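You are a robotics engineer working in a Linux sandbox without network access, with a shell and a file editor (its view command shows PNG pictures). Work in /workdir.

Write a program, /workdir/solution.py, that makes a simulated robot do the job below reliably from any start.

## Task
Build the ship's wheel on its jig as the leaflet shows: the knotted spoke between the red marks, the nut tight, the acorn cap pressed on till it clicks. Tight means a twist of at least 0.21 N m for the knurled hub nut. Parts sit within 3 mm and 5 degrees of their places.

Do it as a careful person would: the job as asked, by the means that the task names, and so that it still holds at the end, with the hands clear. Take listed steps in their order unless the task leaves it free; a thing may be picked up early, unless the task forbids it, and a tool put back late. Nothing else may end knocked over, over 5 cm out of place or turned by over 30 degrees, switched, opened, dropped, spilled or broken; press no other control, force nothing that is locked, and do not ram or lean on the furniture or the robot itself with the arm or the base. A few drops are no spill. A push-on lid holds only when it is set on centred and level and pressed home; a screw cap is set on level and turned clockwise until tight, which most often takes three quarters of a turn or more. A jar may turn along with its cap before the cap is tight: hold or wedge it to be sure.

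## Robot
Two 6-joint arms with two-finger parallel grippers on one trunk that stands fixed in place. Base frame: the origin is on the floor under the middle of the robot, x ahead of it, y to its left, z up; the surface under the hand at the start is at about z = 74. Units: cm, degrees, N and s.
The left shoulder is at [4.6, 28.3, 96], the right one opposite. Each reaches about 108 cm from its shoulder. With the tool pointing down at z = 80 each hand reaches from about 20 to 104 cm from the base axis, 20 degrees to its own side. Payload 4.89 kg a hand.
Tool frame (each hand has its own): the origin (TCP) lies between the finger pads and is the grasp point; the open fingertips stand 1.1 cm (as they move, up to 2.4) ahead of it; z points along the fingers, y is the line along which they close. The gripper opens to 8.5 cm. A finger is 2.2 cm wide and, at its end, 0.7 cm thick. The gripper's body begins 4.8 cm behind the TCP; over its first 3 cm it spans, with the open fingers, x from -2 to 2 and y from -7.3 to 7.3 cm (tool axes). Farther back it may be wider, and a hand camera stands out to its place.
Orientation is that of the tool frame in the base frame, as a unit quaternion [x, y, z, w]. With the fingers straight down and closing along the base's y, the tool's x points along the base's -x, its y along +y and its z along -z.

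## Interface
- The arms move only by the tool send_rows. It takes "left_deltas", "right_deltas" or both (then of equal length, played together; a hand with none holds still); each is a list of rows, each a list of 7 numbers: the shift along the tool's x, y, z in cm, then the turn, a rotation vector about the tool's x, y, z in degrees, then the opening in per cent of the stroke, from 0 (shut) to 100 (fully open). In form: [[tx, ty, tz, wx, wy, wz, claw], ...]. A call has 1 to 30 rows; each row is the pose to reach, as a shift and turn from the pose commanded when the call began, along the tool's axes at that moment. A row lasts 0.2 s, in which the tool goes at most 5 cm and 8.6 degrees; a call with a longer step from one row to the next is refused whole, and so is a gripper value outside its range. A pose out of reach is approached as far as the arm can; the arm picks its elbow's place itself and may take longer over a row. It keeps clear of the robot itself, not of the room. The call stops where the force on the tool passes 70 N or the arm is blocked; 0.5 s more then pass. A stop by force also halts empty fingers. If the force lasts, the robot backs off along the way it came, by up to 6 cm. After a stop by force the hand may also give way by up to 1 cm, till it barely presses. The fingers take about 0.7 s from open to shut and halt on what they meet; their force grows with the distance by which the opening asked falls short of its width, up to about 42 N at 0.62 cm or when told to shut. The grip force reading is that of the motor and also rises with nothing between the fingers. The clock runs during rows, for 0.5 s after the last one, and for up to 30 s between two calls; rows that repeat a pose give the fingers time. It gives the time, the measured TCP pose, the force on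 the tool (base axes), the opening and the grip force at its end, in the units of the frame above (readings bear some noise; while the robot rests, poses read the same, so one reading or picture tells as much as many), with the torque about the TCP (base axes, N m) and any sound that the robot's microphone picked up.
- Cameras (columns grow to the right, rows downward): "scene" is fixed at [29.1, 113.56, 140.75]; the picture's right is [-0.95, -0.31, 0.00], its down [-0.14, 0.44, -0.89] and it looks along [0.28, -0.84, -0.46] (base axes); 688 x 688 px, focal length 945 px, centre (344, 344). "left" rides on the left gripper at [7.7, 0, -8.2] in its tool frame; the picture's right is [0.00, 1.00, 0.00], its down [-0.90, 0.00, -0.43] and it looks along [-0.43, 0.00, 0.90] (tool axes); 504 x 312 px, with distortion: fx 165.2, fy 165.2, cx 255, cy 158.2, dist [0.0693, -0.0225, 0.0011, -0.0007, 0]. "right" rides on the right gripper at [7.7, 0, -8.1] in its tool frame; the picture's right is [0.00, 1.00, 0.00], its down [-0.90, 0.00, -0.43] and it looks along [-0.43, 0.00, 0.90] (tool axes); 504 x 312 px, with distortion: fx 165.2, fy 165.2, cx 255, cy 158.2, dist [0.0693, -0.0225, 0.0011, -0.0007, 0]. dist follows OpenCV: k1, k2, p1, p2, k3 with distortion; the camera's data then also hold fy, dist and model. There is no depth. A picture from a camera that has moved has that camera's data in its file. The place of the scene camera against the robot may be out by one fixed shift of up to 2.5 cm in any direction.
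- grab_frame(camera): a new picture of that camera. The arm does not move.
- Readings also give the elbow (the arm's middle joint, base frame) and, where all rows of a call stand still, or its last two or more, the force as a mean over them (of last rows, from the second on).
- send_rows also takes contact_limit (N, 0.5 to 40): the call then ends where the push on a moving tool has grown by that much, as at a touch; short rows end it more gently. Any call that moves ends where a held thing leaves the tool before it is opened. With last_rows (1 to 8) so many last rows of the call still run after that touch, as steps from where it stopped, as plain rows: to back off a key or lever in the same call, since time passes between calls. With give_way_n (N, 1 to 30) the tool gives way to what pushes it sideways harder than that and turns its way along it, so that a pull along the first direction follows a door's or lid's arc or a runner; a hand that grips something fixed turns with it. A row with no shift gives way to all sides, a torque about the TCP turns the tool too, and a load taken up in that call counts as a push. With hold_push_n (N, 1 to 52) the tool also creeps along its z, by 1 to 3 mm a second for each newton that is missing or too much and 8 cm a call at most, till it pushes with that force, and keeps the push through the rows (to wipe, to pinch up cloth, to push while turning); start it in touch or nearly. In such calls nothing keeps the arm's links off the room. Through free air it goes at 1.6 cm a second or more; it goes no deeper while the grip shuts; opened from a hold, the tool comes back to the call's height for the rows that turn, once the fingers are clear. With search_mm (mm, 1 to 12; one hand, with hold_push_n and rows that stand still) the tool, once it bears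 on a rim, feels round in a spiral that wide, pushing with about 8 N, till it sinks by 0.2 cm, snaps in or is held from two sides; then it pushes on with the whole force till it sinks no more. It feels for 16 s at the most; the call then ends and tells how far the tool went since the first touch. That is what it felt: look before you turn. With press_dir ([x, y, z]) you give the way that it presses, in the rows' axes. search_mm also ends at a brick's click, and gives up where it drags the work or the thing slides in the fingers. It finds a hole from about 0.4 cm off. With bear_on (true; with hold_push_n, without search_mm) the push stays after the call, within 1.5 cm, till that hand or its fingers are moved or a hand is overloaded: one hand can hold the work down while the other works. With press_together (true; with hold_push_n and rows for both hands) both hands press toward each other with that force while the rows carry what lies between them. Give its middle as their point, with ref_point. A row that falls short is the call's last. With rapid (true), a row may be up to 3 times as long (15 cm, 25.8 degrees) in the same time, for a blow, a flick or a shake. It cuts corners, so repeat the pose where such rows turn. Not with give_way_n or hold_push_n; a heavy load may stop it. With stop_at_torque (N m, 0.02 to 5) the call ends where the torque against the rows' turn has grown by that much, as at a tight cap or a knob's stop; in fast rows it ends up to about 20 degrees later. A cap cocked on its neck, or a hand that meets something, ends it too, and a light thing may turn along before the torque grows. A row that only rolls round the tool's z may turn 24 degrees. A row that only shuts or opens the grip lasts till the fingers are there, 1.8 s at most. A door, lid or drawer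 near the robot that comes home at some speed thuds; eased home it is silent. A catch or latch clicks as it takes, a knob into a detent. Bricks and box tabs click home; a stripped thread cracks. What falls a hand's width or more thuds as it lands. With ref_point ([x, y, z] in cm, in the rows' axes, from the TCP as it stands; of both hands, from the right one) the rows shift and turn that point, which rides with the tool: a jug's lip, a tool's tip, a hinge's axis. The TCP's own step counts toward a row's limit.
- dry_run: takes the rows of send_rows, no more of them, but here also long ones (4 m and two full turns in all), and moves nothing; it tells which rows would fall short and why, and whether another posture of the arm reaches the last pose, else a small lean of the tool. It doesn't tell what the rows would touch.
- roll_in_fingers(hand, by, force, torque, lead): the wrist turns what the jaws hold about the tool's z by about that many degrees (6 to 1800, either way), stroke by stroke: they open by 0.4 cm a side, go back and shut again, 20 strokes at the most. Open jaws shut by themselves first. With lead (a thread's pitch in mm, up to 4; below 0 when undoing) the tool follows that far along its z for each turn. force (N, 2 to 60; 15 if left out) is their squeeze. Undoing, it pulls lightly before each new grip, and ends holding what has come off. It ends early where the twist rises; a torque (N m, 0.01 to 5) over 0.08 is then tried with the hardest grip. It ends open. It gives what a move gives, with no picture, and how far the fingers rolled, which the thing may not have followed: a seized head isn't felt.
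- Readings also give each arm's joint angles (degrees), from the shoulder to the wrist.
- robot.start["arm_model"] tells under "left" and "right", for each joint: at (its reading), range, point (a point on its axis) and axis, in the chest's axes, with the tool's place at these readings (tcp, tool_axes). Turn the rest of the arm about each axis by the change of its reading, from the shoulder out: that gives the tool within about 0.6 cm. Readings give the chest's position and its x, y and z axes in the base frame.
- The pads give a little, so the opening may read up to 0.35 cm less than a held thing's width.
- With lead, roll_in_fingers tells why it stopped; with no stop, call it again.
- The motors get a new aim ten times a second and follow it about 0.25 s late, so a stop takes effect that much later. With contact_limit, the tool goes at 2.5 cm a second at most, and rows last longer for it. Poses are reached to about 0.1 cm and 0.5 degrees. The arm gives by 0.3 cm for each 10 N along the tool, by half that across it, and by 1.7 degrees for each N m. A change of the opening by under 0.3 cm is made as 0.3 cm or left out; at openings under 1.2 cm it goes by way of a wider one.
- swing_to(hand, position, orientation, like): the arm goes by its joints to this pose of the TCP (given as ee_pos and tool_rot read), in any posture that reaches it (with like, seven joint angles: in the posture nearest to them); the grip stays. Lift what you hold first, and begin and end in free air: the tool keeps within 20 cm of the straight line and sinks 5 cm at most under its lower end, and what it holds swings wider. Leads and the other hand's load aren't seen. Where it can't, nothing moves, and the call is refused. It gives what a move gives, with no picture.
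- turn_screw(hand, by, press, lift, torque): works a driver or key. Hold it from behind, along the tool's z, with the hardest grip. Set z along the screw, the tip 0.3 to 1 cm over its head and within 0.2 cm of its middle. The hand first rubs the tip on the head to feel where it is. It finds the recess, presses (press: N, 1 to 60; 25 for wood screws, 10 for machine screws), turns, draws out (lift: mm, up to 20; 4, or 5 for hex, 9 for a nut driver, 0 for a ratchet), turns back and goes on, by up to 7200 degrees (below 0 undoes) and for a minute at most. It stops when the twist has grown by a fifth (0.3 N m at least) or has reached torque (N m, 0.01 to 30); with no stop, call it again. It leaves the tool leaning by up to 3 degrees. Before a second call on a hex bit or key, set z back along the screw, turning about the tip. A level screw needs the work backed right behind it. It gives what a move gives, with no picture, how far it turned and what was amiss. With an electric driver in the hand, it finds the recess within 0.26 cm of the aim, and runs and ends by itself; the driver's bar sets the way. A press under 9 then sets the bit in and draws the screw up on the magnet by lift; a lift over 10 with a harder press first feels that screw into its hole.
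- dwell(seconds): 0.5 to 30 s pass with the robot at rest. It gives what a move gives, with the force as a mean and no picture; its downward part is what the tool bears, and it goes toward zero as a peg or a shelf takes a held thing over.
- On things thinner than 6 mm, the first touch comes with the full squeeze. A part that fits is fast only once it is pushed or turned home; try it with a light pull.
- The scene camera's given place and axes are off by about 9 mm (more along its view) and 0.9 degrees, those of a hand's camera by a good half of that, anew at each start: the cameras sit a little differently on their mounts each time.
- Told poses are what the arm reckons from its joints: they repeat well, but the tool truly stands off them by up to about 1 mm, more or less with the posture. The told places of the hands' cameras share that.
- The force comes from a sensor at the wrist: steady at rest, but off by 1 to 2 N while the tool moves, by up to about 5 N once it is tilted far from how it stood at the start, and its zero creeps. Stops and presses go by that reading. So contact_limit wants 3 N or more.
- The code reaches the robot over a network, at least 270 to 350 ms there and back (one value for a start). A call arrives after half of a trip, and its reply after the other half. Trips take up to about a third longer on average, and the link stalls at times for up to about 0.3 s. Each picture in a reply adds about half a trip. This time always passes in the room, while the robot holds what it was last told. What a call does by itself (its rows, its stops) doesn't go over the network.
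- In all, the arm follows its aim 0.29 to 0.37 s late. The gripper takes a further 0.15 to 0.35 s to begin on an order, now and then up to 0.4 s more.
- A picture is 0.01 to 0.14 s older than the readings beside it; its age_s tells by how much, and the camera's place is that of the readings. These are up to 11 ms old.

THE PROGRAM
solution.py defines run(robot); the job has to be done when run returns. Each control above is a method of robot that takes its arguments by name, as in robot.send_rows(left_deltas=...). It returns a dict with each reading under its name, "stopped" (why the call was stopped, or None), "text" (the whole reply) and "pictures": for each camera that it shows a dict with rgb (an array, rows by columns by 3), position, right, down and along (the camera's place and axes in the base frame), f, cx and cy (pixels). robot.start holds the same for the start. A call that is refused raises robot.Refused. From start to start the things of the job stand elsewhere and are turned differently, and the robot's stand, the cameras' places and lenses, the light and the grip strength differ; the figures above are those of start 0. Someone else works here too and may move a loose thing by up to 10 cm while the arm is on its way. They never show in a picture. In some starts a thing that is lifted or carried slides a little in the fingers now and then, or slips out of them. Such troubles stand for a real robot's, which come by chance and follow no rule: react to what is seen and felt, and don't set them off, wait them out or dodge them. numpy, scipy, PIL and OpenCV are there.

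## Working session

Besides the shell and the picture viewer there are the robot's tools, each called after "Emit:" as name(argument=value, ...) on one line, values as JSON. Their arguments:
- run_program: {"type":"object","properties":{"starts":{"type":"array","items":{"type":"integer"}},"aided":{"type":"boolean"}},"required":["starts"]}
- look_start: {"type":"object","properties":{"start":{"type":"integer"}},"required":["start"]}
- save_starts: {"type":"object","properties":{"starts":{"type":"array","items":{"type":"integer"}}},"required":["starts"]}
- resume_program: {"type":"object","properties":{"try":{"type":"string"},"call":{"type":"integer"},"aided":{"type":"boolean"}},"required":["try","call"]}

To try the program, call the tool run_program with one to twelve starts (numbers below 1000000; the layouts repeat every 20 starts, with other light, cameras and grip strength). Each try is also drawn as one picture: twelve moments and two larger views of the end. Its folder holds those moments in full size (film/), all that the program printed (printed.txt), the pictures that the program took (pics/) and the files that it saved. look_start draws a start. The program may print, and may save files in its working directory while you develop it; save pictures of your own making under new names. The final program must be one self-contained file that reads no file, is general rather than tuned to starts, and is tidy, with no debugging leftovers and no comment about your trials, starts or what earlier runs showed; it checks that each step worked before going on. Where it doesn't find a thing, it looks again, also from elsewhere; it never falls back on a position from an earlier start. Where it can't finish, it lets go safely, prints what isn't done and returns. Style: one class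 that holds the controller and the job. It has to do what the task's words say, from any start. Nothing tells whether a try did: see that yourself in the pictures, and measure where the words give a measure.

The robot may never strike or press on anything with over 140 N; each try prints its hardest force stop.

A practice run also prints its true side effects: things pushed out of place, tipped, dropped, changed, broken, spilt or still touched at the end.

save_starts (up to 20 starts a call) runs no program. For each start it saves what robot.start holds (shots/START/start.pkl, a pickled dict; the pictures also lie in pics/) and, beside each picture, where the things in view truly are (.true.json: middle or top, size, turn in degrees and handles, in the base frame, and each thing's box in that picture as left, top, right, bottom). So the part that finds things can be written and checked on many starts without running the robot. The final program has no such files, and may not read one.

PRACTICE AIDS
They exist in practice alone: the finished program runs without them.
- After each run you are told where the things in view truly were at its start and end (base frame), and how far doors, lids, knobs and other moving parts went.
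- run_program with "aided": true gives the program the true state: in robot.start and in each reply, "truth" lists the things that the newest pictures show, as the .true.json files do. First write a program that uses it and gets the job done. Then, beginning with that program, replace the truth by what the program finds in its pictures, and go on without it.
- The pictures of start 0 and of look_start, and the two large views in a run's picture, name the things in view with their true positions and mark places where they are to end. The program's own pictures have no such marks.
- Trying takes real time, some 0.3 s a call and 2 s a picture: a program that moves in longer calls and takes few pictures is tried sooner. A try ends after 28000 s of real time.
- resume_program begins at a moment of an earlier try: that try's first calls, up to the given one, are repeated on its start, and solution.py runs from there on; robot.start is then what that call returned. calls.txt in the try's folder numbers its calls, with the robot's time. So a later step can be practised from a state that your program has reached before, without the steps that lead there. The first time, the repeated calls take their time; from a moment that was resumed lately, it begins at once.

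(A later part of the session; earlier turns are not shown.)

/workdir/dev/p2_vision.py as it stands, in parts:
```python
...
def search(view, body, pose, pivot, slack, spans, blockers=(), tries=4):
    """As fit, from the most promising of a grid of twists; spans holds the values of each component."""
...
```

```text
truly, at the start (base frame, cm): knotted king spoke middle [63.0, -30.0, 76.1], turned -90.0 degrees; turned wheel spoke middle [60.8, 30.2, 76.1], turned 90.0 degrees; turned wheel spoke middle [65.7, 30.0, 76.1], turned 90.0 degrees; turned wheel spoke middle [70.6, 30.4, 76.1], turned 90.0 degrees; turned wheel spoke middle [75.5, 30.2, 76.1], turned 90.0 degrees; turned wheel spoke middle [80.4, 30.0, 76.1], turned 90.0 degrees; turned wheel spoke middle [85.3, 30.4, 76.1], turned 90.0 degrees; turned wheel spoke middle [90.2, 30.2, 76.1], turned 90.0 degrees; curved rim piece middle [88.7, -21.5, 76.3], turned 0.0 degrees; curved rim piece middle [88.7, -33.5, 76.3], turned 0.0 degrees; curved rim piece middle [82.5, -21.5, 76.3], turned 0.0 degrees; curved rim piece middle [82.5, -33.5, 76.3], turned 0.0 degrees; curved rim piece middle [76.3, -21.5, 76.3], turned 0.0 degrees; curved rim piece middle [76.3, -33.5, 76.3], turned 0.0 degrees; curved rim piece middle [70.1, -21.5, 76.3], turned 0.0 degrees; curved rim piece middle [70.1, -33.5, 76.3], turned 0.0 degrees
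truly, at the end (base frame, cm): knotted king spoke middle [85.5, 0.0, 78.3], turned 0.0 degrees; turned wheel spoke middle [63.9, 30.1, 76.2], turned 90.0 degrees; turned wheel spoke middle [66.5, 29.9, 76.1], turned 86.0 degrees; turned wheel spoke middle [82.5, 7.0, 78.3], turned 45.0 degrees; turned wheel spoke middle [82.5, -7.1, 78.3], turned -45.0 degrees; turned wheel spoke middle [68.5, -7.0, 78.3], turned -135.0 degrees; turned wheel spoke middle [75.5, 9.9, 78.3], turned 90.0 degrees; turned wheel spoke middle [75.4, -9.9, 78.3], turned -90.0 degrees; curved rim piece middle [88.7, -21.5, 76.3], turned 0.0 degrees; curved rim piece middle [88.7, -33.5, 76.3], turned 0.0 degrees; curved rim piece middle [82.5, -21.5, 76.3], turned 0.0 degrees; curved rim piece middle [82.5, -33.5, 76.3], turned 0.0 degrees; curved rim piece middle [76.3, -21.5, 76.3], turned 0.0 degrees; curved rim piece middle [76.3, -33.5, 76.3], turned 0.0 degrees; curved rim piece middle [70.1, -21.5, 76.3], turned 0.0 degrees; curved rim piece middle [70.1, -33.5, 76.3], turned 0.0 degrees
 0.03, -0.01] w 3.01 0.0 q7 89.0 t 303.6  
  #142 grab_frame
  #143 send_rows l n=1  [85.21, 29.95, 79.8] F [0.3, -1.1, 1.1] M [0.18, 0.01, 0.01] w 3.01 0.0 q7 89.0 t 305.3  
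  #144 send_rows l n=6 {'contact_limit': 8} [85.25, 29.94, 77.71] F [0.8, -1.3, 1.6] M [0.22, 0.09, 0.01] w 3.01 0.1 q7 89.4 t 307.4  
  #145 send_rows l n=1  [85.21, 29.94, 77.69] F [0.0, -0.6, 1.8] M [0.12, 0.04, -0.02] w 2.01 39.6 q7 89.3 t 308.9  
way_out() -> [0. 0. 0.]
  #146 send_rows l n=5  [85.22, 29.95, 80.62] F [1.1, -0.9, 0.8] M [0.15, 0.15, -0.02] w 2.01 39.7 q7 89.4 t 310.9  
pick(left) -> True 19s
  #147 send_rows l n=2  [85.19, 29.91, 84.3] F [0.7, -0.7, 0.3] M [0.12, 0.08, -0.02] w 2.01 39.8 q7 89.4 t 312.2  
  #148 send_rows l n=15  [75.36, 9.4, 83.82] F [0.8, -0.9, 0.9] M [0.15, 0.1, 0.0] w 2.01 39.5 q7 105.4 t 316.3  
  #149 grab_frame
fit_held(spoke) -> {pose=[75.38 -0.06 81.26 y90.7 l0.3] match=0.79 count=109}
sight_jig() -> {pose=[75.39 -0.03 76.55 y0.1 l0.0] match=0.78 count=609}
  #150 send_rows l n=1  [75.34, 9.6, 82.34] F [1.0, -1.0, 1.1] M [0.16, 0.11, 0.01] w 2.01 39.5 q7 104.7 t 318.2  
  #151 grab_frame
fit_held(spoke) -> {pose=[75.32 0.05 79.77 y90.0 l0.2] match=0.82 count=109}
sight_jig() -> {pose=[75.45 -0.03 76.54 y0.0 l0.0] match=0.74 count=549}
  #152 send_rows l n=1  [75.45, 9.56, 82.32] F [0.9, -0.5, 0.9] M [0.07, 0.11, -0.01] w 2.01 40.0 q7 104.7 t 320.2  
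line_up(left) -> [75.44 9.56 79.90 y89.8 l0.2] 15s
  #153 send_rows l n=19 {'contact_limit': 9} [75.51, 9.48, 79.89] F [0.9, -1.2, 2.4] M [0.08, 0.06, 0.04] w 2.01 40.0 q7 104.6 t 325.0 stopped in row 19 (left hand): the force on the tool changed by as muc 
lower(left) -> True 16s
  #154 send_rows l n=1  [75.49, 9.6, 79.89] F [0.4, -1.4, 1.6] M [0.2, 0.04, 0.03] w 3.01 0.2 q7 104.6 t 326.5  
  #155 send_rows l n=4  [75.45, 9.61, 83.39] F [1.0, -0.8, 0.8] M [0.13, 0.12, -0.04] w 3.01 0.0 q7 104.6 t 328.2  
  #156 grab_frame
sight_jig() -> {pose=[75.42 -0.03 76.55 y0.1 l0.0] match=0.76 count=597}
   sits 0.8227382635779169 0.8258063984009119 0.0269076412206443 -0.05546108138817374 -0.009035149595447933
sits(spoke) -> True
seat(left) -> True 39s
MOVE True real 544
STATE 156 open 13
survey(spoke) -> None
Stopped: no spoke can be brought to its seat. Not done: spoke, spoke, rim piece, rim piece, rim piece, rim piece, rim piece, rim piece, rim piece, rim piece, hub plate, nut, cap.
  #157 send_rows l n=16  [51.87, 41.96, 104.04] F [0.6, -1.1, 0.5] M [0.17, 0.05, -0.01] w 3.01 0.1 q7 -16.9 t 334.1

start 2013: the program ran to its end; ended at 1088 s after 422 calls; force stops 0; side effects: none; picture: runs/016_start2013/film.png
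truly, at the start (base frame, cm): knotted king spoke middle [73.0, -20.0, 76.1], turned -90.0 degrees; turned wheel spoke middle [70.8, 40.2, 76.1], turned 90.0 degrees; turned wheel spoke middle [75.7, 40.0, 76.1], turned 90.0 degrees; turned wheel spoke middle [80.6, 40.4, 76.1], turned 90.0 degrees; turned wheel spoke middle [85.5, 40.2, 76.1], turned 90.0 degrees; turned wheel spoke middle [90.4, 40.0, 76.1], turned 90.0 degrees; turned wheel spoke middle [95.3, 40.4, 76.1], turned 90.0 degrees; turned wheel spoke middle [100.2, 40.2, 76.1], turned 90.0 degrees; curved rim piece middle [98.7, -11.5, 76.3], turned 0.0 degrees; curved rim piece middle [98.7, -23.5, 76.3], turned 0.0 degrees; curved rim piece middle [92.5, -11.5, 76.3], turned 0.0 degrees; curved rim piece middle [92.5, -23.5, 76.3], turned 0.0 degrees; curved rim piece middle [86.3, -11.5, 76.3], turned 0.0 degrees; curved rim piece middle [86.3, -23.5, 76.3], turned 0.0 degrees; curved rim piece middle [80.1, -11.5, 76.3], turned 0.0 degrees; curved rim piece middle [80.1, -23.5, 76.3], turned 0.0 degrees
truly, at the end (base frame, cm): knotted king spoke middle [95.5, 10.0, 78.3], turned 0.0 degrees; turned wheel spoke middle [92.5, 17.0, 78.3], turned 45.0 degrees; turned wheel spoke middle [85.5, 19.8, 78.3], turned 90.0 degrees; turned wheel spoke middle [75.6, 10.0, 78.3], turned 180.0 degrees; turned wheel spoke middle [78.5, 3.0, 78.3], turned -135.0 degrees; turned wheel spoke middle [85.5, 0.1, 78.3], turned -90.0 degrees; turned wheel spoke middle [78.5, 17.0, 78.3], turned 135.0 degrees; turned wheel spoke middle [92.5, 2.9, 78.3], turned -45.0 degrees; curved rim piece middle [95.0, 6.0, 78.5], turned -22.0 degrees; curved rim piece middle [75.9, 6.1, 78.5], turned -158.0 degrees;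 curved rim piece middle [89.4, 0.4, 78.5], turned -68.0 degrees; curved rim piece middle [76.0, 14.0, 78.5], turned 158.0 degrees; curved rim piece middle [81.5, 0.5, 78.5], turned -112.0 degrees; curved rim piece middle [81.5, 19.5, 78.5], turned 112.0 degrees; curved rim piece middle [89.5, 19.5, 78.5], turned 68.0 degrees; curved rim piece middle [95.0, 14.0, 78.5], turned 23.0 degrees
  #406 send_rows l n=1  [97.89, 26.55, 78.19] F [0.2, -0.1, 0.1] M [0.02, -0.03, 0.01] w 1.82 31.1 q7 -88.9 t 1051.1  
way_out() -> [0. 0. 0.]
  #407 send_rows l n=5  [97.91, 26.57, 81.21] F [-0.2, 0.2, -0.8] M [-0.04, -0.05, -0.01] w 1.82 30.7 q7 -88.9 t 1053.1  
pick(left) -> True 16s
  #408 send_rows l n=3  [96.85, 26.58, 88.71] F [0.0, -0.2, -1.4] M [0.03, -0.01, 0.01] w 1.82 30.9 q7 -88.9 t 1054.8  
  #409 send_rows l n=16  [85.48, 9.83, 88.4] F [-0.2, -0.2, -0.2] M [0.03, -0.02, 0.01] w 1.82 31.1 q7 12.7 t 1058.9  
  #410 grab_frame
fit_held(cap) -> {pose=[85.52 9.73 85.42 y89.9 l0.5] match=0.77 count=30}
sight_jig() -> {pose=[85.55 9.97 76.71 y-0.1 l0.1] match=0.73 count=1382}
  #411 send_rows l n=1  [85.51, 10.03, 87.06] F [-0.1, 0.0, -0.3] M [0.0, -0.01, 0.0] w 1.82 30.5 q7 12.6 t 1061.5  
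  #412 grab_frame
fit_held(cap) -> {pose=[85.55 9.91 84.02 y89.9 l0.7] match=0.70 count=30}
sight_jig() -> {pose=[85.51 9.98 76.69 y-0.1 l0.1] match=0.72 count=1300}
  #413 send_rows l n=1  [85.54, 10.0, 87.03] F [0.3, 0.0, -0.1] M [0.0, 0.04, 0.01] w 1.82 31.2 q7 12.8 t 1063.8  
line_up(left) -> [85.48 10.00 85.01 y-0.3 l0.7] 14s
  #414 send_rows l n=15 {'contact_limit': 9} [85.49, 10.04, 85.21] F [0.3, 0.5, 8.0] M [0.07, 0.0, 0.02] w 1.82 31.1 q7 12.8 t 1067.8  
lower(left) -> True 11s
  #415 send_rows l n=1  [85.48, 10.04, 85.26] F [-0.3, 0.0, -0.2] M [-0.01, -0.04, 0.01] w 2.81 0.1 q7 12.8 t 1070.3  
  #416 send_rows l n=4  [85.52, 9.99, 88.17] F [-0.3, 0.3, -0.9] M [-0.04, -0.04, 0.0] w 2.81 0.0 q7 12.7 t 1072.2  
  #417 send_rows l n=1  [85.52, 9.99, 88.17] F [-0.6, -0.1, -1.0] M [0.03, -0.09, 0.0] w 0.0 23.8 q7 12.7 t 1074.0  
  #418 send_rows l n=1  [85.44, 9.85, 87.8] F [-0.2, 0.0, 0.1] M [-0.01, -0.03, 0.02] w 0.0 24.4 q7 12.7 t 1075.3  
  #419 send_rows l n=11 {'contact_limit': 5} [85.48, 9.82, 86.74] F [0.0, -0.5, 1.3] M [0.07, 0.01, 0.02] w 0.0 23.6 q7 12.7 t 1078.2 stopped in row 10 (left hand): the force on the tool changed by as muc 
  #420 send_rows l n=12 {'hold_push_n': 20} [85.48, 9.8, 86.61] F [-3.1, -1.0, 19.1] M [0.07, 0.1, -0.01] w 0.0 24.0 q7 12.7 t 1081.7  ['heard: snap']
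  #421 send_rows l n=4  [85.44, 9.88, 89.49] F [0.0, 0.1, -0.6] M [-0.02, 0.01, 0.0] w 0.0 24.0 q7 12.7 t 1083.5  
press_home(left) -> True 30s
seat(left) -> True 65s
MOVE True real 2229
The wheel is built: the nut is tight and the cap has clicked on.
  #422 send_rows l n=16  [51.92, 41.94, 103.92] F [-0.5, 0.1, -0.3] M [0.0, -0.07, 0.0] w 0.0 24.1 q7 -16.9 t 1087.8

start 2016: the program ran to its end; ended at 965 s after 381 calls; force stops 0; side effects: none; picture: runs/016_start2016/film.png
truly, at the start (base frame, cm): knotted king spoke middle [53.0, -35.0, 76.1], turned -90.0 degrees; turned wheel spoke middle [51.6, 27.0, 76.2], turned 84.0 degrees; turned wheel spoke middle [55.7, 25.0, 76.1], turned 90.0 degrees; turned wheel spoke middle [60.6, 25.4, 76.1], turned 90.0 degrees; turned wheel spoke middle [65.5, 25.2, 76.1], turned 90.0 degrees; turned wheel spoke middle [70.4, 25.0, 76.1], turned 90.0 degrees; turned wheel spoke middle [75.3, 25.4, 76.1], turned 90.0 degrees; turned wheel spoke middle [80.2, 25.2, 76.1], turned 90.0 degrees; curved rim piece middle [78.7, -26.5, 76.3], turned 0.0 degrees; curved rim piece middle [78.7, -38.5, 76.3], turned 0.0 degrees; curved rim piece middle [72.5, -26.5, 76.3], turned 0.0 degrees; curved rim piece middle [72.5, -38.5, 76.3], turned 0.0 degrees; curved rim piece middle [66.3, -26.5, 76.3], turned 0.0 degrees; curved rim piece middle [66.3, -38.5, 76.3], turned 0.0 degrees; curved rim piece middle [60.1, -26.5, 76.3], turned 0.0 degrees; curved rim piece middle [59.5, -39.8, 76.3], turned -22.0 degrees
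truly, at the end (base frame, cm): knotted king spoke middle [75.5, -5.0, 78.3], turned 0.0 degrees; turned wheel spoke middle [72.5, -12.0, 78.3], turned -45.0 degrees; turned wheel spoke middle [65.5, 4.8, 78.3], turned 90.0 degrees; turned wheel spoke middle [72.5, 2.0, 78.3], turned 45.0 degrees; turned wheel spoke middle [65.5, -14.9, 78.3], turned -90.0 degrees; turned wheel spoke middle [58.5, -12.0, 78.3], turned -135.0 degrees; turned wheel spoke middle [58.6, 2.0, 78.3], turned 135.0 degrees; turned wheel spoke middle [55.7, -5.0, 78.3], turned -180.0 degrees; curved rim piece middle [75.1, -8.9, 78.5], turned -23.0 degrees; curved rim piece middle [56.1, -1.1, 78.5], turned 157.0 degrees; curved rim piece middle [56.0, -8.9, 78.5], turned -158.0 degrees; curved rim piece middle [61.6, 4.5, 78.5], turned 112.0 degrees; curved rim piece middle [61.6, -14.5, 78.5], turned -113.0 degrees; curved rim piece middle [69.5, 4.5, 78.5], turned 68.0 degrees; curved rim piece middle [69.4, -14.5, 78.5], turned -68.0 degrees; curved rim piece middle [75.1, -1.1, 78.5], turned 22.0 degrees
.04, 0.02, -0.02] w 1.75 36.8 q7 43.1 t 929.0  
pick(left) -> True 21s
  #366 send_rows l n=3  [77.93, 11.58, 88.3] F [-0.3, -0.4, -0.7] M [0.04, -0.03, -0.02] w 1.75 36.4 q7 43.1 t 930.5  
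  #367 send_rows l n=14  [65.44, -4.83, 88.02] F [-0.1, -0.3, -0.2] M [0.01, -0.01, 0.0] w 1.75 37.2 q7 -1.8 t 934.4  
  #368 grab_frame
fit_held(cap) -> {pose=[65.46 -4.72 85.31 y-59.9 l0.4] match=0.70 count=26}
sight_jig() -> {pose=[65.48 -4.89 76.50 y-0.0 l0.1] match=0.73 count=1299}
  #369 send_rows l n=1  [65.36, -4.95, 86.56] F [0.1, -0.5, -0.3] M [0.04, 0.01, 0.0] w 1.75 36.2 q7 -1.6 t 936.6  
  #370 grab_frame
fit_held(cap) -> {pose=[65.38 -4.85 83.87 y-59.9 l0.6] match=0.77 count=25}
sight_jig() -> {pose=[65.49 -4.90 76.50 y-0.0 l0.1] match=0.70 count=1235}
  #371 send_rows l n=1  [65.37, -5.04, 86.56] F [0.0, -0.5, -0.5] M [0.06, 0.01, -0.01] w 1.75 36.6 q7 -2.0 t 938.8  
line_up(left) -> [65.40 -5.07 84.55 y-30.0 l0.6] 15s
  #372 send_rows l n=15 {'contact_limit': 9} [65.41, -5.04, 84.8] F [-0.1, -0.3, 1.4] M [0.04, 0.02, 0.0] w 1.75 36.6 q7 -2.0 t 943.0 stopped in row 15 (left hand): the force on the tool changed by as muc 
lower(left) -> True 13s
  #373 send_rows l n=1  [65.41, -5.03, 84.81] F [-0.1, -0.3, 0.6] M [0.02, 0.01, -0.01] w 2.71 0.0 q7 -2.0 t 944.8  
  #374 send_rows l n=4  [65.35, -5.07, 88.25] F [-0.4, -0.1, -0.5] M [0.0, -0.04, -0.02] w 2.71 0.0 q7 -2.0 t 946.5  
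  #375 send_rows l n=1  [65.35, -5.07, 88.25] F [-0.5, -0.2, -0.4] M [0.03, -0.05, -0.03] w 0.0 26.9 q7 -1.5 t 948.2  
  #376 send_rows l n=1  [65.49, -4.93, 87.66] F [-0.2, -0.8, 0.0] M [0.11, -0.02, -0.01] w 0.0 26.8 q7 -2.3 t 949.4  
  #377 send_rows l n=11 {'contact_limit': 5} [65.53, -4.9, 86.6] F [0.0, -0.3, 0.8] M [0.01, 0.01, -0.01] w 0.0 26.5 q7 -2.3 t 952.0 stopped in row 9 (left hand): the force on the tool changed by as much 
  #378 send_rows l n=12 {'hold_push_n': 20} [65.55, -4.97, 86.54] F [-1.5, 0.1, 20.4] M [0.0, 0.06, 0.0] w 0.0 27.0 q7 -2.3 t 955.4  
  #379 send_rows l n=12 {'hold_push_n': 35} [65.51, -5.0, 86.43] F [-6.7, 2.3, 34.7] M [0.07, 0.13, -0.02] w 0.0 26.8 q7 -2.3 t 958.8  ['heard: snap']
  #380 send_rows l n=4  [65.52, -4.88, 88.64] F [-0.1, -0.2, -0.5] M [0.0, -0.02, -0.02] w 0.0 26.2 q7 -2.3 t 960.5  
press_home(left) -> True 47s
seat(left) -> True 82s
MOVE True real 2039
The wheel is built: the nut is tight and the cap has clicked on.
  #381 send_rows l n=17  [51.89, 42.01, 103.92] F [0.4, -0.2, 0.0] M [0.02, 0.05, -0.02] w 0.0 26.0 q7 -16.8 t 965.0

start 2017: the program ran to its end; ended at 406 s after 174 calls; force stops 0; side effects: none; picture: runs/016_start2017/film.png
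truly, at the start (base frame, cm): knotted king spoke middle [73.0, -35.0, 76.1], turned -90.0 degrees; turned wheel spoke middle [70.8, 25.2, 76.1], turned 90.0 degrees; turned wheel spoke middle [75.7, 25.0, 76.1], turned 90.0 degrees; turned wheel spoke middle [80.6, 25.4, 76.1], turned 90.0 degrees; turned wheel spoke middle [85.5, 25.2, 76.1], turned 90.0 degrees; turned wheel spoke middle [90.4, 25.0, 76.1], turned 90.0 degrees; turned wheel spoke middle [95.3, 25.4, 76.1], turned 90.0 degrees; turned wheel spoke middle [100.2, 25.2, 76.1], turned 90.0 degrees; curved rim piece middle [98.7, -26.5, 76.3], turned 0.0 degrees; curved rim piece middle [98.7, -38.5, 76.3], turned 0.0 degrees; curved rim piece middle [92.5, -26.5, 76.3], turned 0.0 degrees; curved rim piece middle [92.5, -38.5, 76.3], turned 0.0 degrees; curved rim piece middle [86.3, -26.5, 76.3], turned 0.0 degrees; curved rim piece middle [86.3, -38.5, 76.3], turned 0.0 degrees; curved rim piece middle [80.1, -26.5, 76.3], turned 0.0 degrees; curved rim piece middle [80.1, -38.5, 76.3], turned 0.0 degrees
truly, at the end (base frame, cm): knotted king spoke middle [73.5, -32.0, 76.2], turned -91.0 degrees; turned wheel spoke middle [70.8, 25.2, 76.1], turned 90.0 degrees; turned wheel spoke middle [75.7, 25.0, 76.1], turned 90.0 degrees; turned wheel spoke middle [80.6, 25.4, 76.1], turned 90.0 degrees; turned wheel spoke middle [85.5, 25.2, 76.1], turned 90.0 degrees; turned wheel spoke middle [90.4, 25.0, 76.1], turned 90.0 degrees; turned wheel spoke middle [95.3, 25.4, 76.1], turned 90.0 degrees; turned wheel spoke middle [100.2, 25.2, 76.1], turned 90.0 degrees; curved rim piece middle [98.7, -26.5, 76.3], turned 0.0 degrees; curved rim piece middle [98.7, -38.5, 76.3], turned 0.0 degrees;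 curved rim piece middle [92.5, -26.5, 76.3], turned 0.0 degrees; curved rim piece middle [92.5, -38.5, 76.3], turned 0.0 degrees; curved rim piece middle [86.3, -26.5, 76.3], turned 0.0 degrees; curved rim piece middle [86.3, -38.5, 76.3], turned 0.0 degrees; curved rim piece middle [80.1, -26.5, 76.3], turned 0.0 degrees; curved rim piece middle [80.1, -38.5, 76.3], turned 0.0 degrees
156 send_rows r n=13  [73.64, -30.12, 81.31] F [-1.2, -0.7, 0.4] M [0.12, -0.18, 0.06] w 2.95 0.1 q7 -85.4 t 366.0  
  #157 grab_frame
  #158 send_rows r n=1  [73.48, -30.53, 79.91] F [-1.3, 0.2, 0.6] M [0.0, -0.19, 0.07] w 2.95 0.0 q7 -84.1 t 368.0  
  #159 send_rows r n=6 {'contact_limit': 8} [73.47, -31.04, 77.88] F [-1.3, -0.1, 0.4] M [0.04, -0.18, 0.07] w 2.95 0.2 q7 -84.6 t 370.3  
  #160 send_rows r n=1  [73.47, -31.03, 77.9] F [-1.4, -0.3, 0.7] M [0.06, -0.21, 0.08] w 1.8 33.0 q7 -84.6 t 372.0  
way_out() -> [0. 0. 0.]
  #161 send_rows r n=5  [73.47, -31.03, 80.88] F [-1.5, -0.9, -0.6] M [0.12, -0.21, 0.05] w 1.8 32.7 q7 -84.6 t 374.0  
pick(right) -> True 17s
  #162 send_rows r n=3  [73.48, -31.06, 88.46] F [-1.3, -0.1, -0.8] M [-0.01, -0.18, 0.03] w 1.8 33.0 q7 -84.6 t 375.7  
  #163 send_rows r n=21  [94.47, -4.87, 84.06] F [-0.7, 0.3, 0.7] M [-0.07, -0.04, -0.01] w 1.8 33.1 q7 -164.7 t 380.9  
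  #164 grab_frame
fit_held(king spoke) -> {pose=[85.42 -4.93 81.88 y0.4 l3.1] match=0.40 count=71}
line_up(right) -> None 10s
seat(right) -> False 10s
  #165 send_rows r n=2  [94.46, -4.88, 88.37] F [-0.8, 0.5, -0.1] M [-0.08, -0.1, -0.04] w 1.8 32.7 q7 -164.7 t 383.4  
  #166 send_rows r n=21  [73.46, -30.95, 80.5] F [-1.8, 0.0, 0.7] M [0.05, -0.25, 0.08] w 1.8 32.6 q7 -86.6 t 388.7  
  #167 grab_frame
fit_held(king spoke) -> {pose=[73.43 -21.96 78.01 y-89.4 l1.7] match=0.43 count=73}
  #168 send_rows r n=13 {'contact_limit': 6} [73.5, -30.9, 77.93] F [-1.4, -0.5, 0.8] M [0.09, -0.18, 0.07] w 1.8 32.9 q7 -85.6 t 393.2 stopped in row 13 (right hand): the force on the tool changed by as mu 
  #169 send_rows r n=1  [73.5, -30.9, 77.93] F [-1.5, -0.5, 0.1] M [0.07, -0.23, 0.09] w 2.75 0.1 q7 -85.6 t 394.9  
  #170 send_rows r n=4  [73.5, -29.95, 81.25] F [-1.2, -0.8, -0.6] M [0.09, -0.17, 0.05] w 2.81 0.0 q7 -84.7 t 396.7  
  #171 grab_frame
lay_down(right) -> None 24s
set_aside() -> None 24s
  #172 send_rows r n=14  [84.49, -4.92, 97.12] F [-0.4, -0.1, 0.6] M [0.01, -0.05, -0.01] w 8.48 0.0 q7 16.4 t 401.3  
  #173 grab_frame
sight_jig() -> {pose=[85.55 -4.95 76.58 y-0.1 l0.1] match=0.72 count=586}
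MOVE False real 534
Stopped: too many moves in a row went wrong. Not done: king spoke, spoke, spoke, spoke, spoke, spoke, spoke, spoke, rim piece, rim piece, rim piece, rim piece, rim piece, rim piece, rim piece, rim piece, hub plate, nut, cap.
  #174 send_rows r n=16  [51.94, -41.97, 103.99] F [-0.3, 0.6, 0.4] M [-0.08, -0.03, 0.0] w 8.48 0.2 q7 -17.1 t 406.3

start 2018: the program ran to its end; ended at 997 s after 379 calls; force stops 0; side effects: none; picture: runs/016_start2018/film.png
truly, at the start (base frame, cm): knotted king spoke middle [68.0, -25.0, 76.1], turned -90.0 degrees; turned wheel spoke middle [65.8, 35.2, 76.1], turned 90.0 degrees; turned wheel spoke middle [70.7, 35.0, 76.1], turned 90.0 degrees; turned wheel spoke middle [75.6, 35.4, 76.1], turned 90.0 degrees; turned wheel spoke middle [80.5, 35.2, 76.1], turned 90.0 degrees; turned wheel spoke middle [85.4, 35.0, 76.1], turned 90.0 degrees; turned wheel spoke middle [90.3, 35.4, 76.1], turned 90.0 degrees; turned wheel spoke middle [95.2, 35.2, 76.1], turned 90.0 degrees; curved rim piece middle [93.7, -16.5, 76.3], turned 0.0 degrees; curved rim piece middle [93.7, -28.5, 76.3], turned 0.0 degrees; curved rim piece middle [87.5, -16.5, 76.3], turned 0.0 degrees; curved rim piece middle [87.5, -28.5, 76.3], turned 0.0 degrees; curved rim piece middle [81.3, -16.5, 76.3], turned 0.0 degrees; curved rim piece middle [81.3, -28.5, 76.3], turned 0.0 degrees; curved rim piece middle [75.1, -16.5, 76.3], turned 0.0 degrees; curved rim piece middle [75.1, -28.5, 76.3], turned 0.0 degrees
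truly, at the end (base frame, cm): knotted king spoke middle [90.4, 5.0, 78.3], turned 0.0 degrees; turned wheel spoke middle [70.5, 4.9, 78.3], turned -180.0 degrees; turned wheel spoke middle [87.4, 11.9, 78.3], turned 46.0 degrees; turned wheel spoke middle [80.4, 14.8, 78.3], turned 90.0 degrees; turned wheel spoke middle [73.5, -2.0, 78.3], turned -135.0 degrees; turned wheel spoke middle [73.4, 11.9, 78.3], turned 135.0 degrees; turned wheel spoke middle [80.5, -4.9, 78.3], turned -90.0 degrees; turned wheel spoke middle [87.5, -2.0, 78.3], turned -45.0 degrees; curved rim piece middle [90.0, 1.0, 78.5], turned -22.0 degrees; curved rim piece middle [76.4, 14.4, 78.5], turned 112.0 degrees; curved rim piece middle [76.5, -4.5, 78.5], turned -112.0 degrees; curved rim piece middle [71.0, 1.0, 78.5], turned -157.0 degrees; curved rim piece middle [89.9, 9.0, 78.5], turned 23.0 degrees; curved rim piece middle [70.8, 8.8, 78.5], turned 159.0 degrees; curved rim piece middle [84.3, 14.4, 78.5], turned 68.0 degrees; curved rim piece middle [84.4, -4.5, 78.5], turned -67.0 degrees
, -0.07, 0.01] w 1.76 43.7 q7 -55.5 t 962.6  
way_out() -> [0. 0. 0.]
  #364 send_rows l n=5  [92.85, 21.61, 80.95] F [-0.3, -0.2, 0.3] M [0.03, -0.02, -0.01] w 1.76 43.6 q7 -55.5 t 964.6  
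pick(left) -> True 19s
  #365 send_rows l n=3  [92.88, 21.62, 88.46] F [-0.1, -0.1, 0.3] M [0.01, -0.01, -0.02] w 1.76 44.1 q7 -55.5 t 966.2  
  #366 send_rows l n=14  [80.46, 5.03, 88.03] F [-0.3, 0.1, 0.9] M [-0.02, -0.02, -0.01] w 1.76 43.8 q7 -13.0 t 970.0  
  #367 grab_frame
fit_held(cap) -> {pose=[80.49 5.08 85.26 y29.9 l0.1] match=0.80 count=27}
sight_jig() -> {pose=[80.34 5.01 76.56 y0.2 l0.2] match=0.76 count=1329}
  #368 send_rows l n=1  [80.22, 4.96, 86.6] F [-0.5, -0.3, 0.9] M [0.04, -0.04, -0.01] w 1.76 43.6 q7 -12.9 t 972.3  
  #369 grab_frame
fit_held(cap) -> {pose=[80.28 5.04 83.83 y29.9 l0.2] match=0.79 count=27}
sight_jig() -> {pose=[80.35 5.02 76.55 y0.1 l0.2] match=0.73 count=1263}
  #370 send_rows l n=1  [80.22, 4.96, 86.6] F [-0.2, -0.2, 0.7] M [0.02, -0.01, -0.01] w 1.76 43.6 q7 -12.4 t 974.6  
line_up(left) -> [80.25 4.97 84.64 y-29.9 l0.1] 14s
  #371 send_rows l n=15 {'contact_limit': 9} [80.29, 4.99, 84.95] F [-0.5, 0.3, 2.2] M [0.0, -0.06, 0.01] w 1.76 43.3 q7 -12.4 t 978.6 stopped in row 15 (left hand): the force on the tool changed by as muc 
lower(left) -> True 14s
  #372 send_rows l n=1  [80.29, 4.99, 84.94] F [-0.5, -0.1, 1.1] M [0.03, -0.06, 0.01] w 2.74 0.1 q7 -12.4 t 980.2  
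  #373 send_rows l n=4  [80.24, 5.01, 88.4] F [-0.5, 0.1, 0.5] M [0.0, -0.04, -0.02] w 2.74 0.2 q7 -12.4 t 982.0  
  #374 send_rows l n=1  [80.24, 5.01, 88.4] F [-0.6, -0.2, 0.9] M [0.05, -0.08, -0.02] w 0.0 31.6 q7 -12.9 t 983.6  
  #375 send_rows l n=1  [80.51, 5.05, 87.68] F [-0.6, -0.1, 1.2] M [0.02, -0.07, -0.02] w 0.0 31.9 q7 -12.5 t 984.8  
  #376 send_rows l n=11 {'contact_limit': 5} [80.53, 5.06, 86.67] F [-0.8, 0.0, 2.3] M [0.04, -0.08, 0.0] w 0.0 31.1 q7 -12.5 t 987.7 stopped in row 10 (left hand): the force on the tool changed by as muc 
  #377 send_rows l n=12 {'hold_push_n': 20} [80.52, 4.98, 86.56] F [-4.7, -0.2, 19.1] M [0.02, 0.08, 0.01] w 0.0 34.1 q7 -12.6 t 991.1  ['heard: snap']
  #378 send_rows l n=4  [80.42, 5.03, 89.52] F [-0.5, 0.2, 0.4] M [-0.02, -0.07, -0.04] w 0.0 31.9 q7 -12.5 t 992.9  
press_home(left) -> True 32s
seat(left) -> True 65s
MOVE True real 2037
The wheel is built: the nut is tight and the cap has clicked on.
  #379 send_rows l n=16  [52.15, 42.1, 103.97] F [-0.2, -0.2, 0.9] M [0.05, -0.01, 0.0] w 0.0 31.8 q7 -17.3 t 997.1
```

```bash
cd /workdir; cat > dev/events.py <<'E'
"""One line per move that was not plain."""
import sys,re,glob
for d in sorted(sum((glob.glob('/workdir/runs/'+a) for a in sys.argv[1:]),[])):
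    import os
    T=open(d+('/log.txt' if os.path.exists(d+'/log.txt') else '/printed.txt')).read()
    out=[]; n=0; searches=0
    for m in re.split(r'(?m)^STATE ',T)[1:]:
        n+=1; st=m.split()[0]; ev=[]
        pl=re.search(r'plan\(\) -> \{cost=([\d.]+) hand=(\w).*tilt=(-?\d+) roll=(-?\d+).*?part=\{name=(\w+)',m)
        searches+=len(re.findall('search_mm',m))
        for l in m.split('\n'):
            if 'left the tool' in l or 'thud' in l:
                g=re.search(r'#(\d+) \w+ \w n=(\d+).*?(\[[-\d., ]+\])',l); ev.append(f"{'DROP' if 'left the tool' in l else 'thud'}#{g.group(1)} n={g.group(2)} {g.group(3)} {(re.search(r'row ([0-9]+)',l) or [0,''])[1]}")
            elif re.match(r'(pick|line_up|lower|sits|press_home|fetch)\(.*-> (False|None)',l): ev.append(l.split('(')[0]+'!')
            elif re.match(r'(set_aside|lay_down|draw_out|hunt|nudge|turn_over)\(',l): ev.append(l.split('(')[0])
            elif l.startswith('Stopped') or 'Error' in l: ev.append(l[:60])
        if ev: out.append(f"  @{st} {pl.group(5)+' '+pl.group(2)+' t'+pl.group(3)+' r'+pl.group(4) if pl else ''}: "+', '.join(ev))
    print(d.split('/')[-1],'moves',n,'searches',searches,'BUILT' if 'wheel is built' in T else 'FAILED')
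    last=None
    for o in out:
        k=re.sub(r'@\d+','',o)
        if k!=last: print(o)
        last=k
E
python3 dev/events.py '016_*'
```

```text
016_start2000 moves 14 searches 4 FAILED
  @111 spoke l t0 r0: pick!
  @160 spoke l t8 r0: pick!
  @168 spoke l t0 r0: pick!
  @200 spoke l t0 r0: pick!, Stopped: too many moves in a row went wrong. Not done: spoke
016_start2002 moves 20 searches 9 BUILT
  @148 spoke l t0 r0: lower!, draw_out, lower!, draw_out, lower!, draw_out, lay_down, set_aside
016_start2003 moves 20 searches 4 BUILT
  @39 king r t0 r0: pick!
016_start2005 moves 14 searches 4 FAILED
  @58 spoke l t0 r0: pick!
  @203 spoke l t0 r0: pick!, Stopped: too many moves in a row went wrong. Not done: spoke
016_start2007 moves 20 searches 4 BUILT
  @361 cap l t0 r0: pick!
016_start2009 moves 9 searches 2 FAILED
  @146 spoke l t0 r0: DROP#155 n=18 [72.45, 19.03, 84.24] 5, line_up!
  @157 spoke l t0 r0: lower!, draw_out
  @217 : Stopped: no spoke is to be seen. Not done: spoke, rim piece,
016_start2010 moves 19 searches 7 BUILT
016_start2011 moves 8 searches 1 FAILED
  @56 spoke l t0 r0: DROP#64 n=3 [60.73, 29.81, 88.58] 3, line_up!
  @156 : Stopped: no spoke can be brought to its seat. Not done: spok
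016_start2013 moves 21 searches 5 BUILT
  @147 spoke l t0 r0: lower!, draw_out
  @175 spoke l t0 r-10: lay_down
  @331 rim r t22 r-10: lay_down
016_start2016 moves 19 searches 6 BUILT
016_start2017 moves 7 searches 0 FAILED
  @39 king r t-15 r0: DROP#46 n=3 [73.05, -34.1, 88.42] 3, line_up!
  @48 king r t-15 r0: line_up!, lay_down, set_aside
  @153 king r t-15 r0: line_up!, lay_down, set_aside, Stopped: too many moves in a row went wrong. Not done: king 
016_start2018 moves 19 searches 3 BUILT
```

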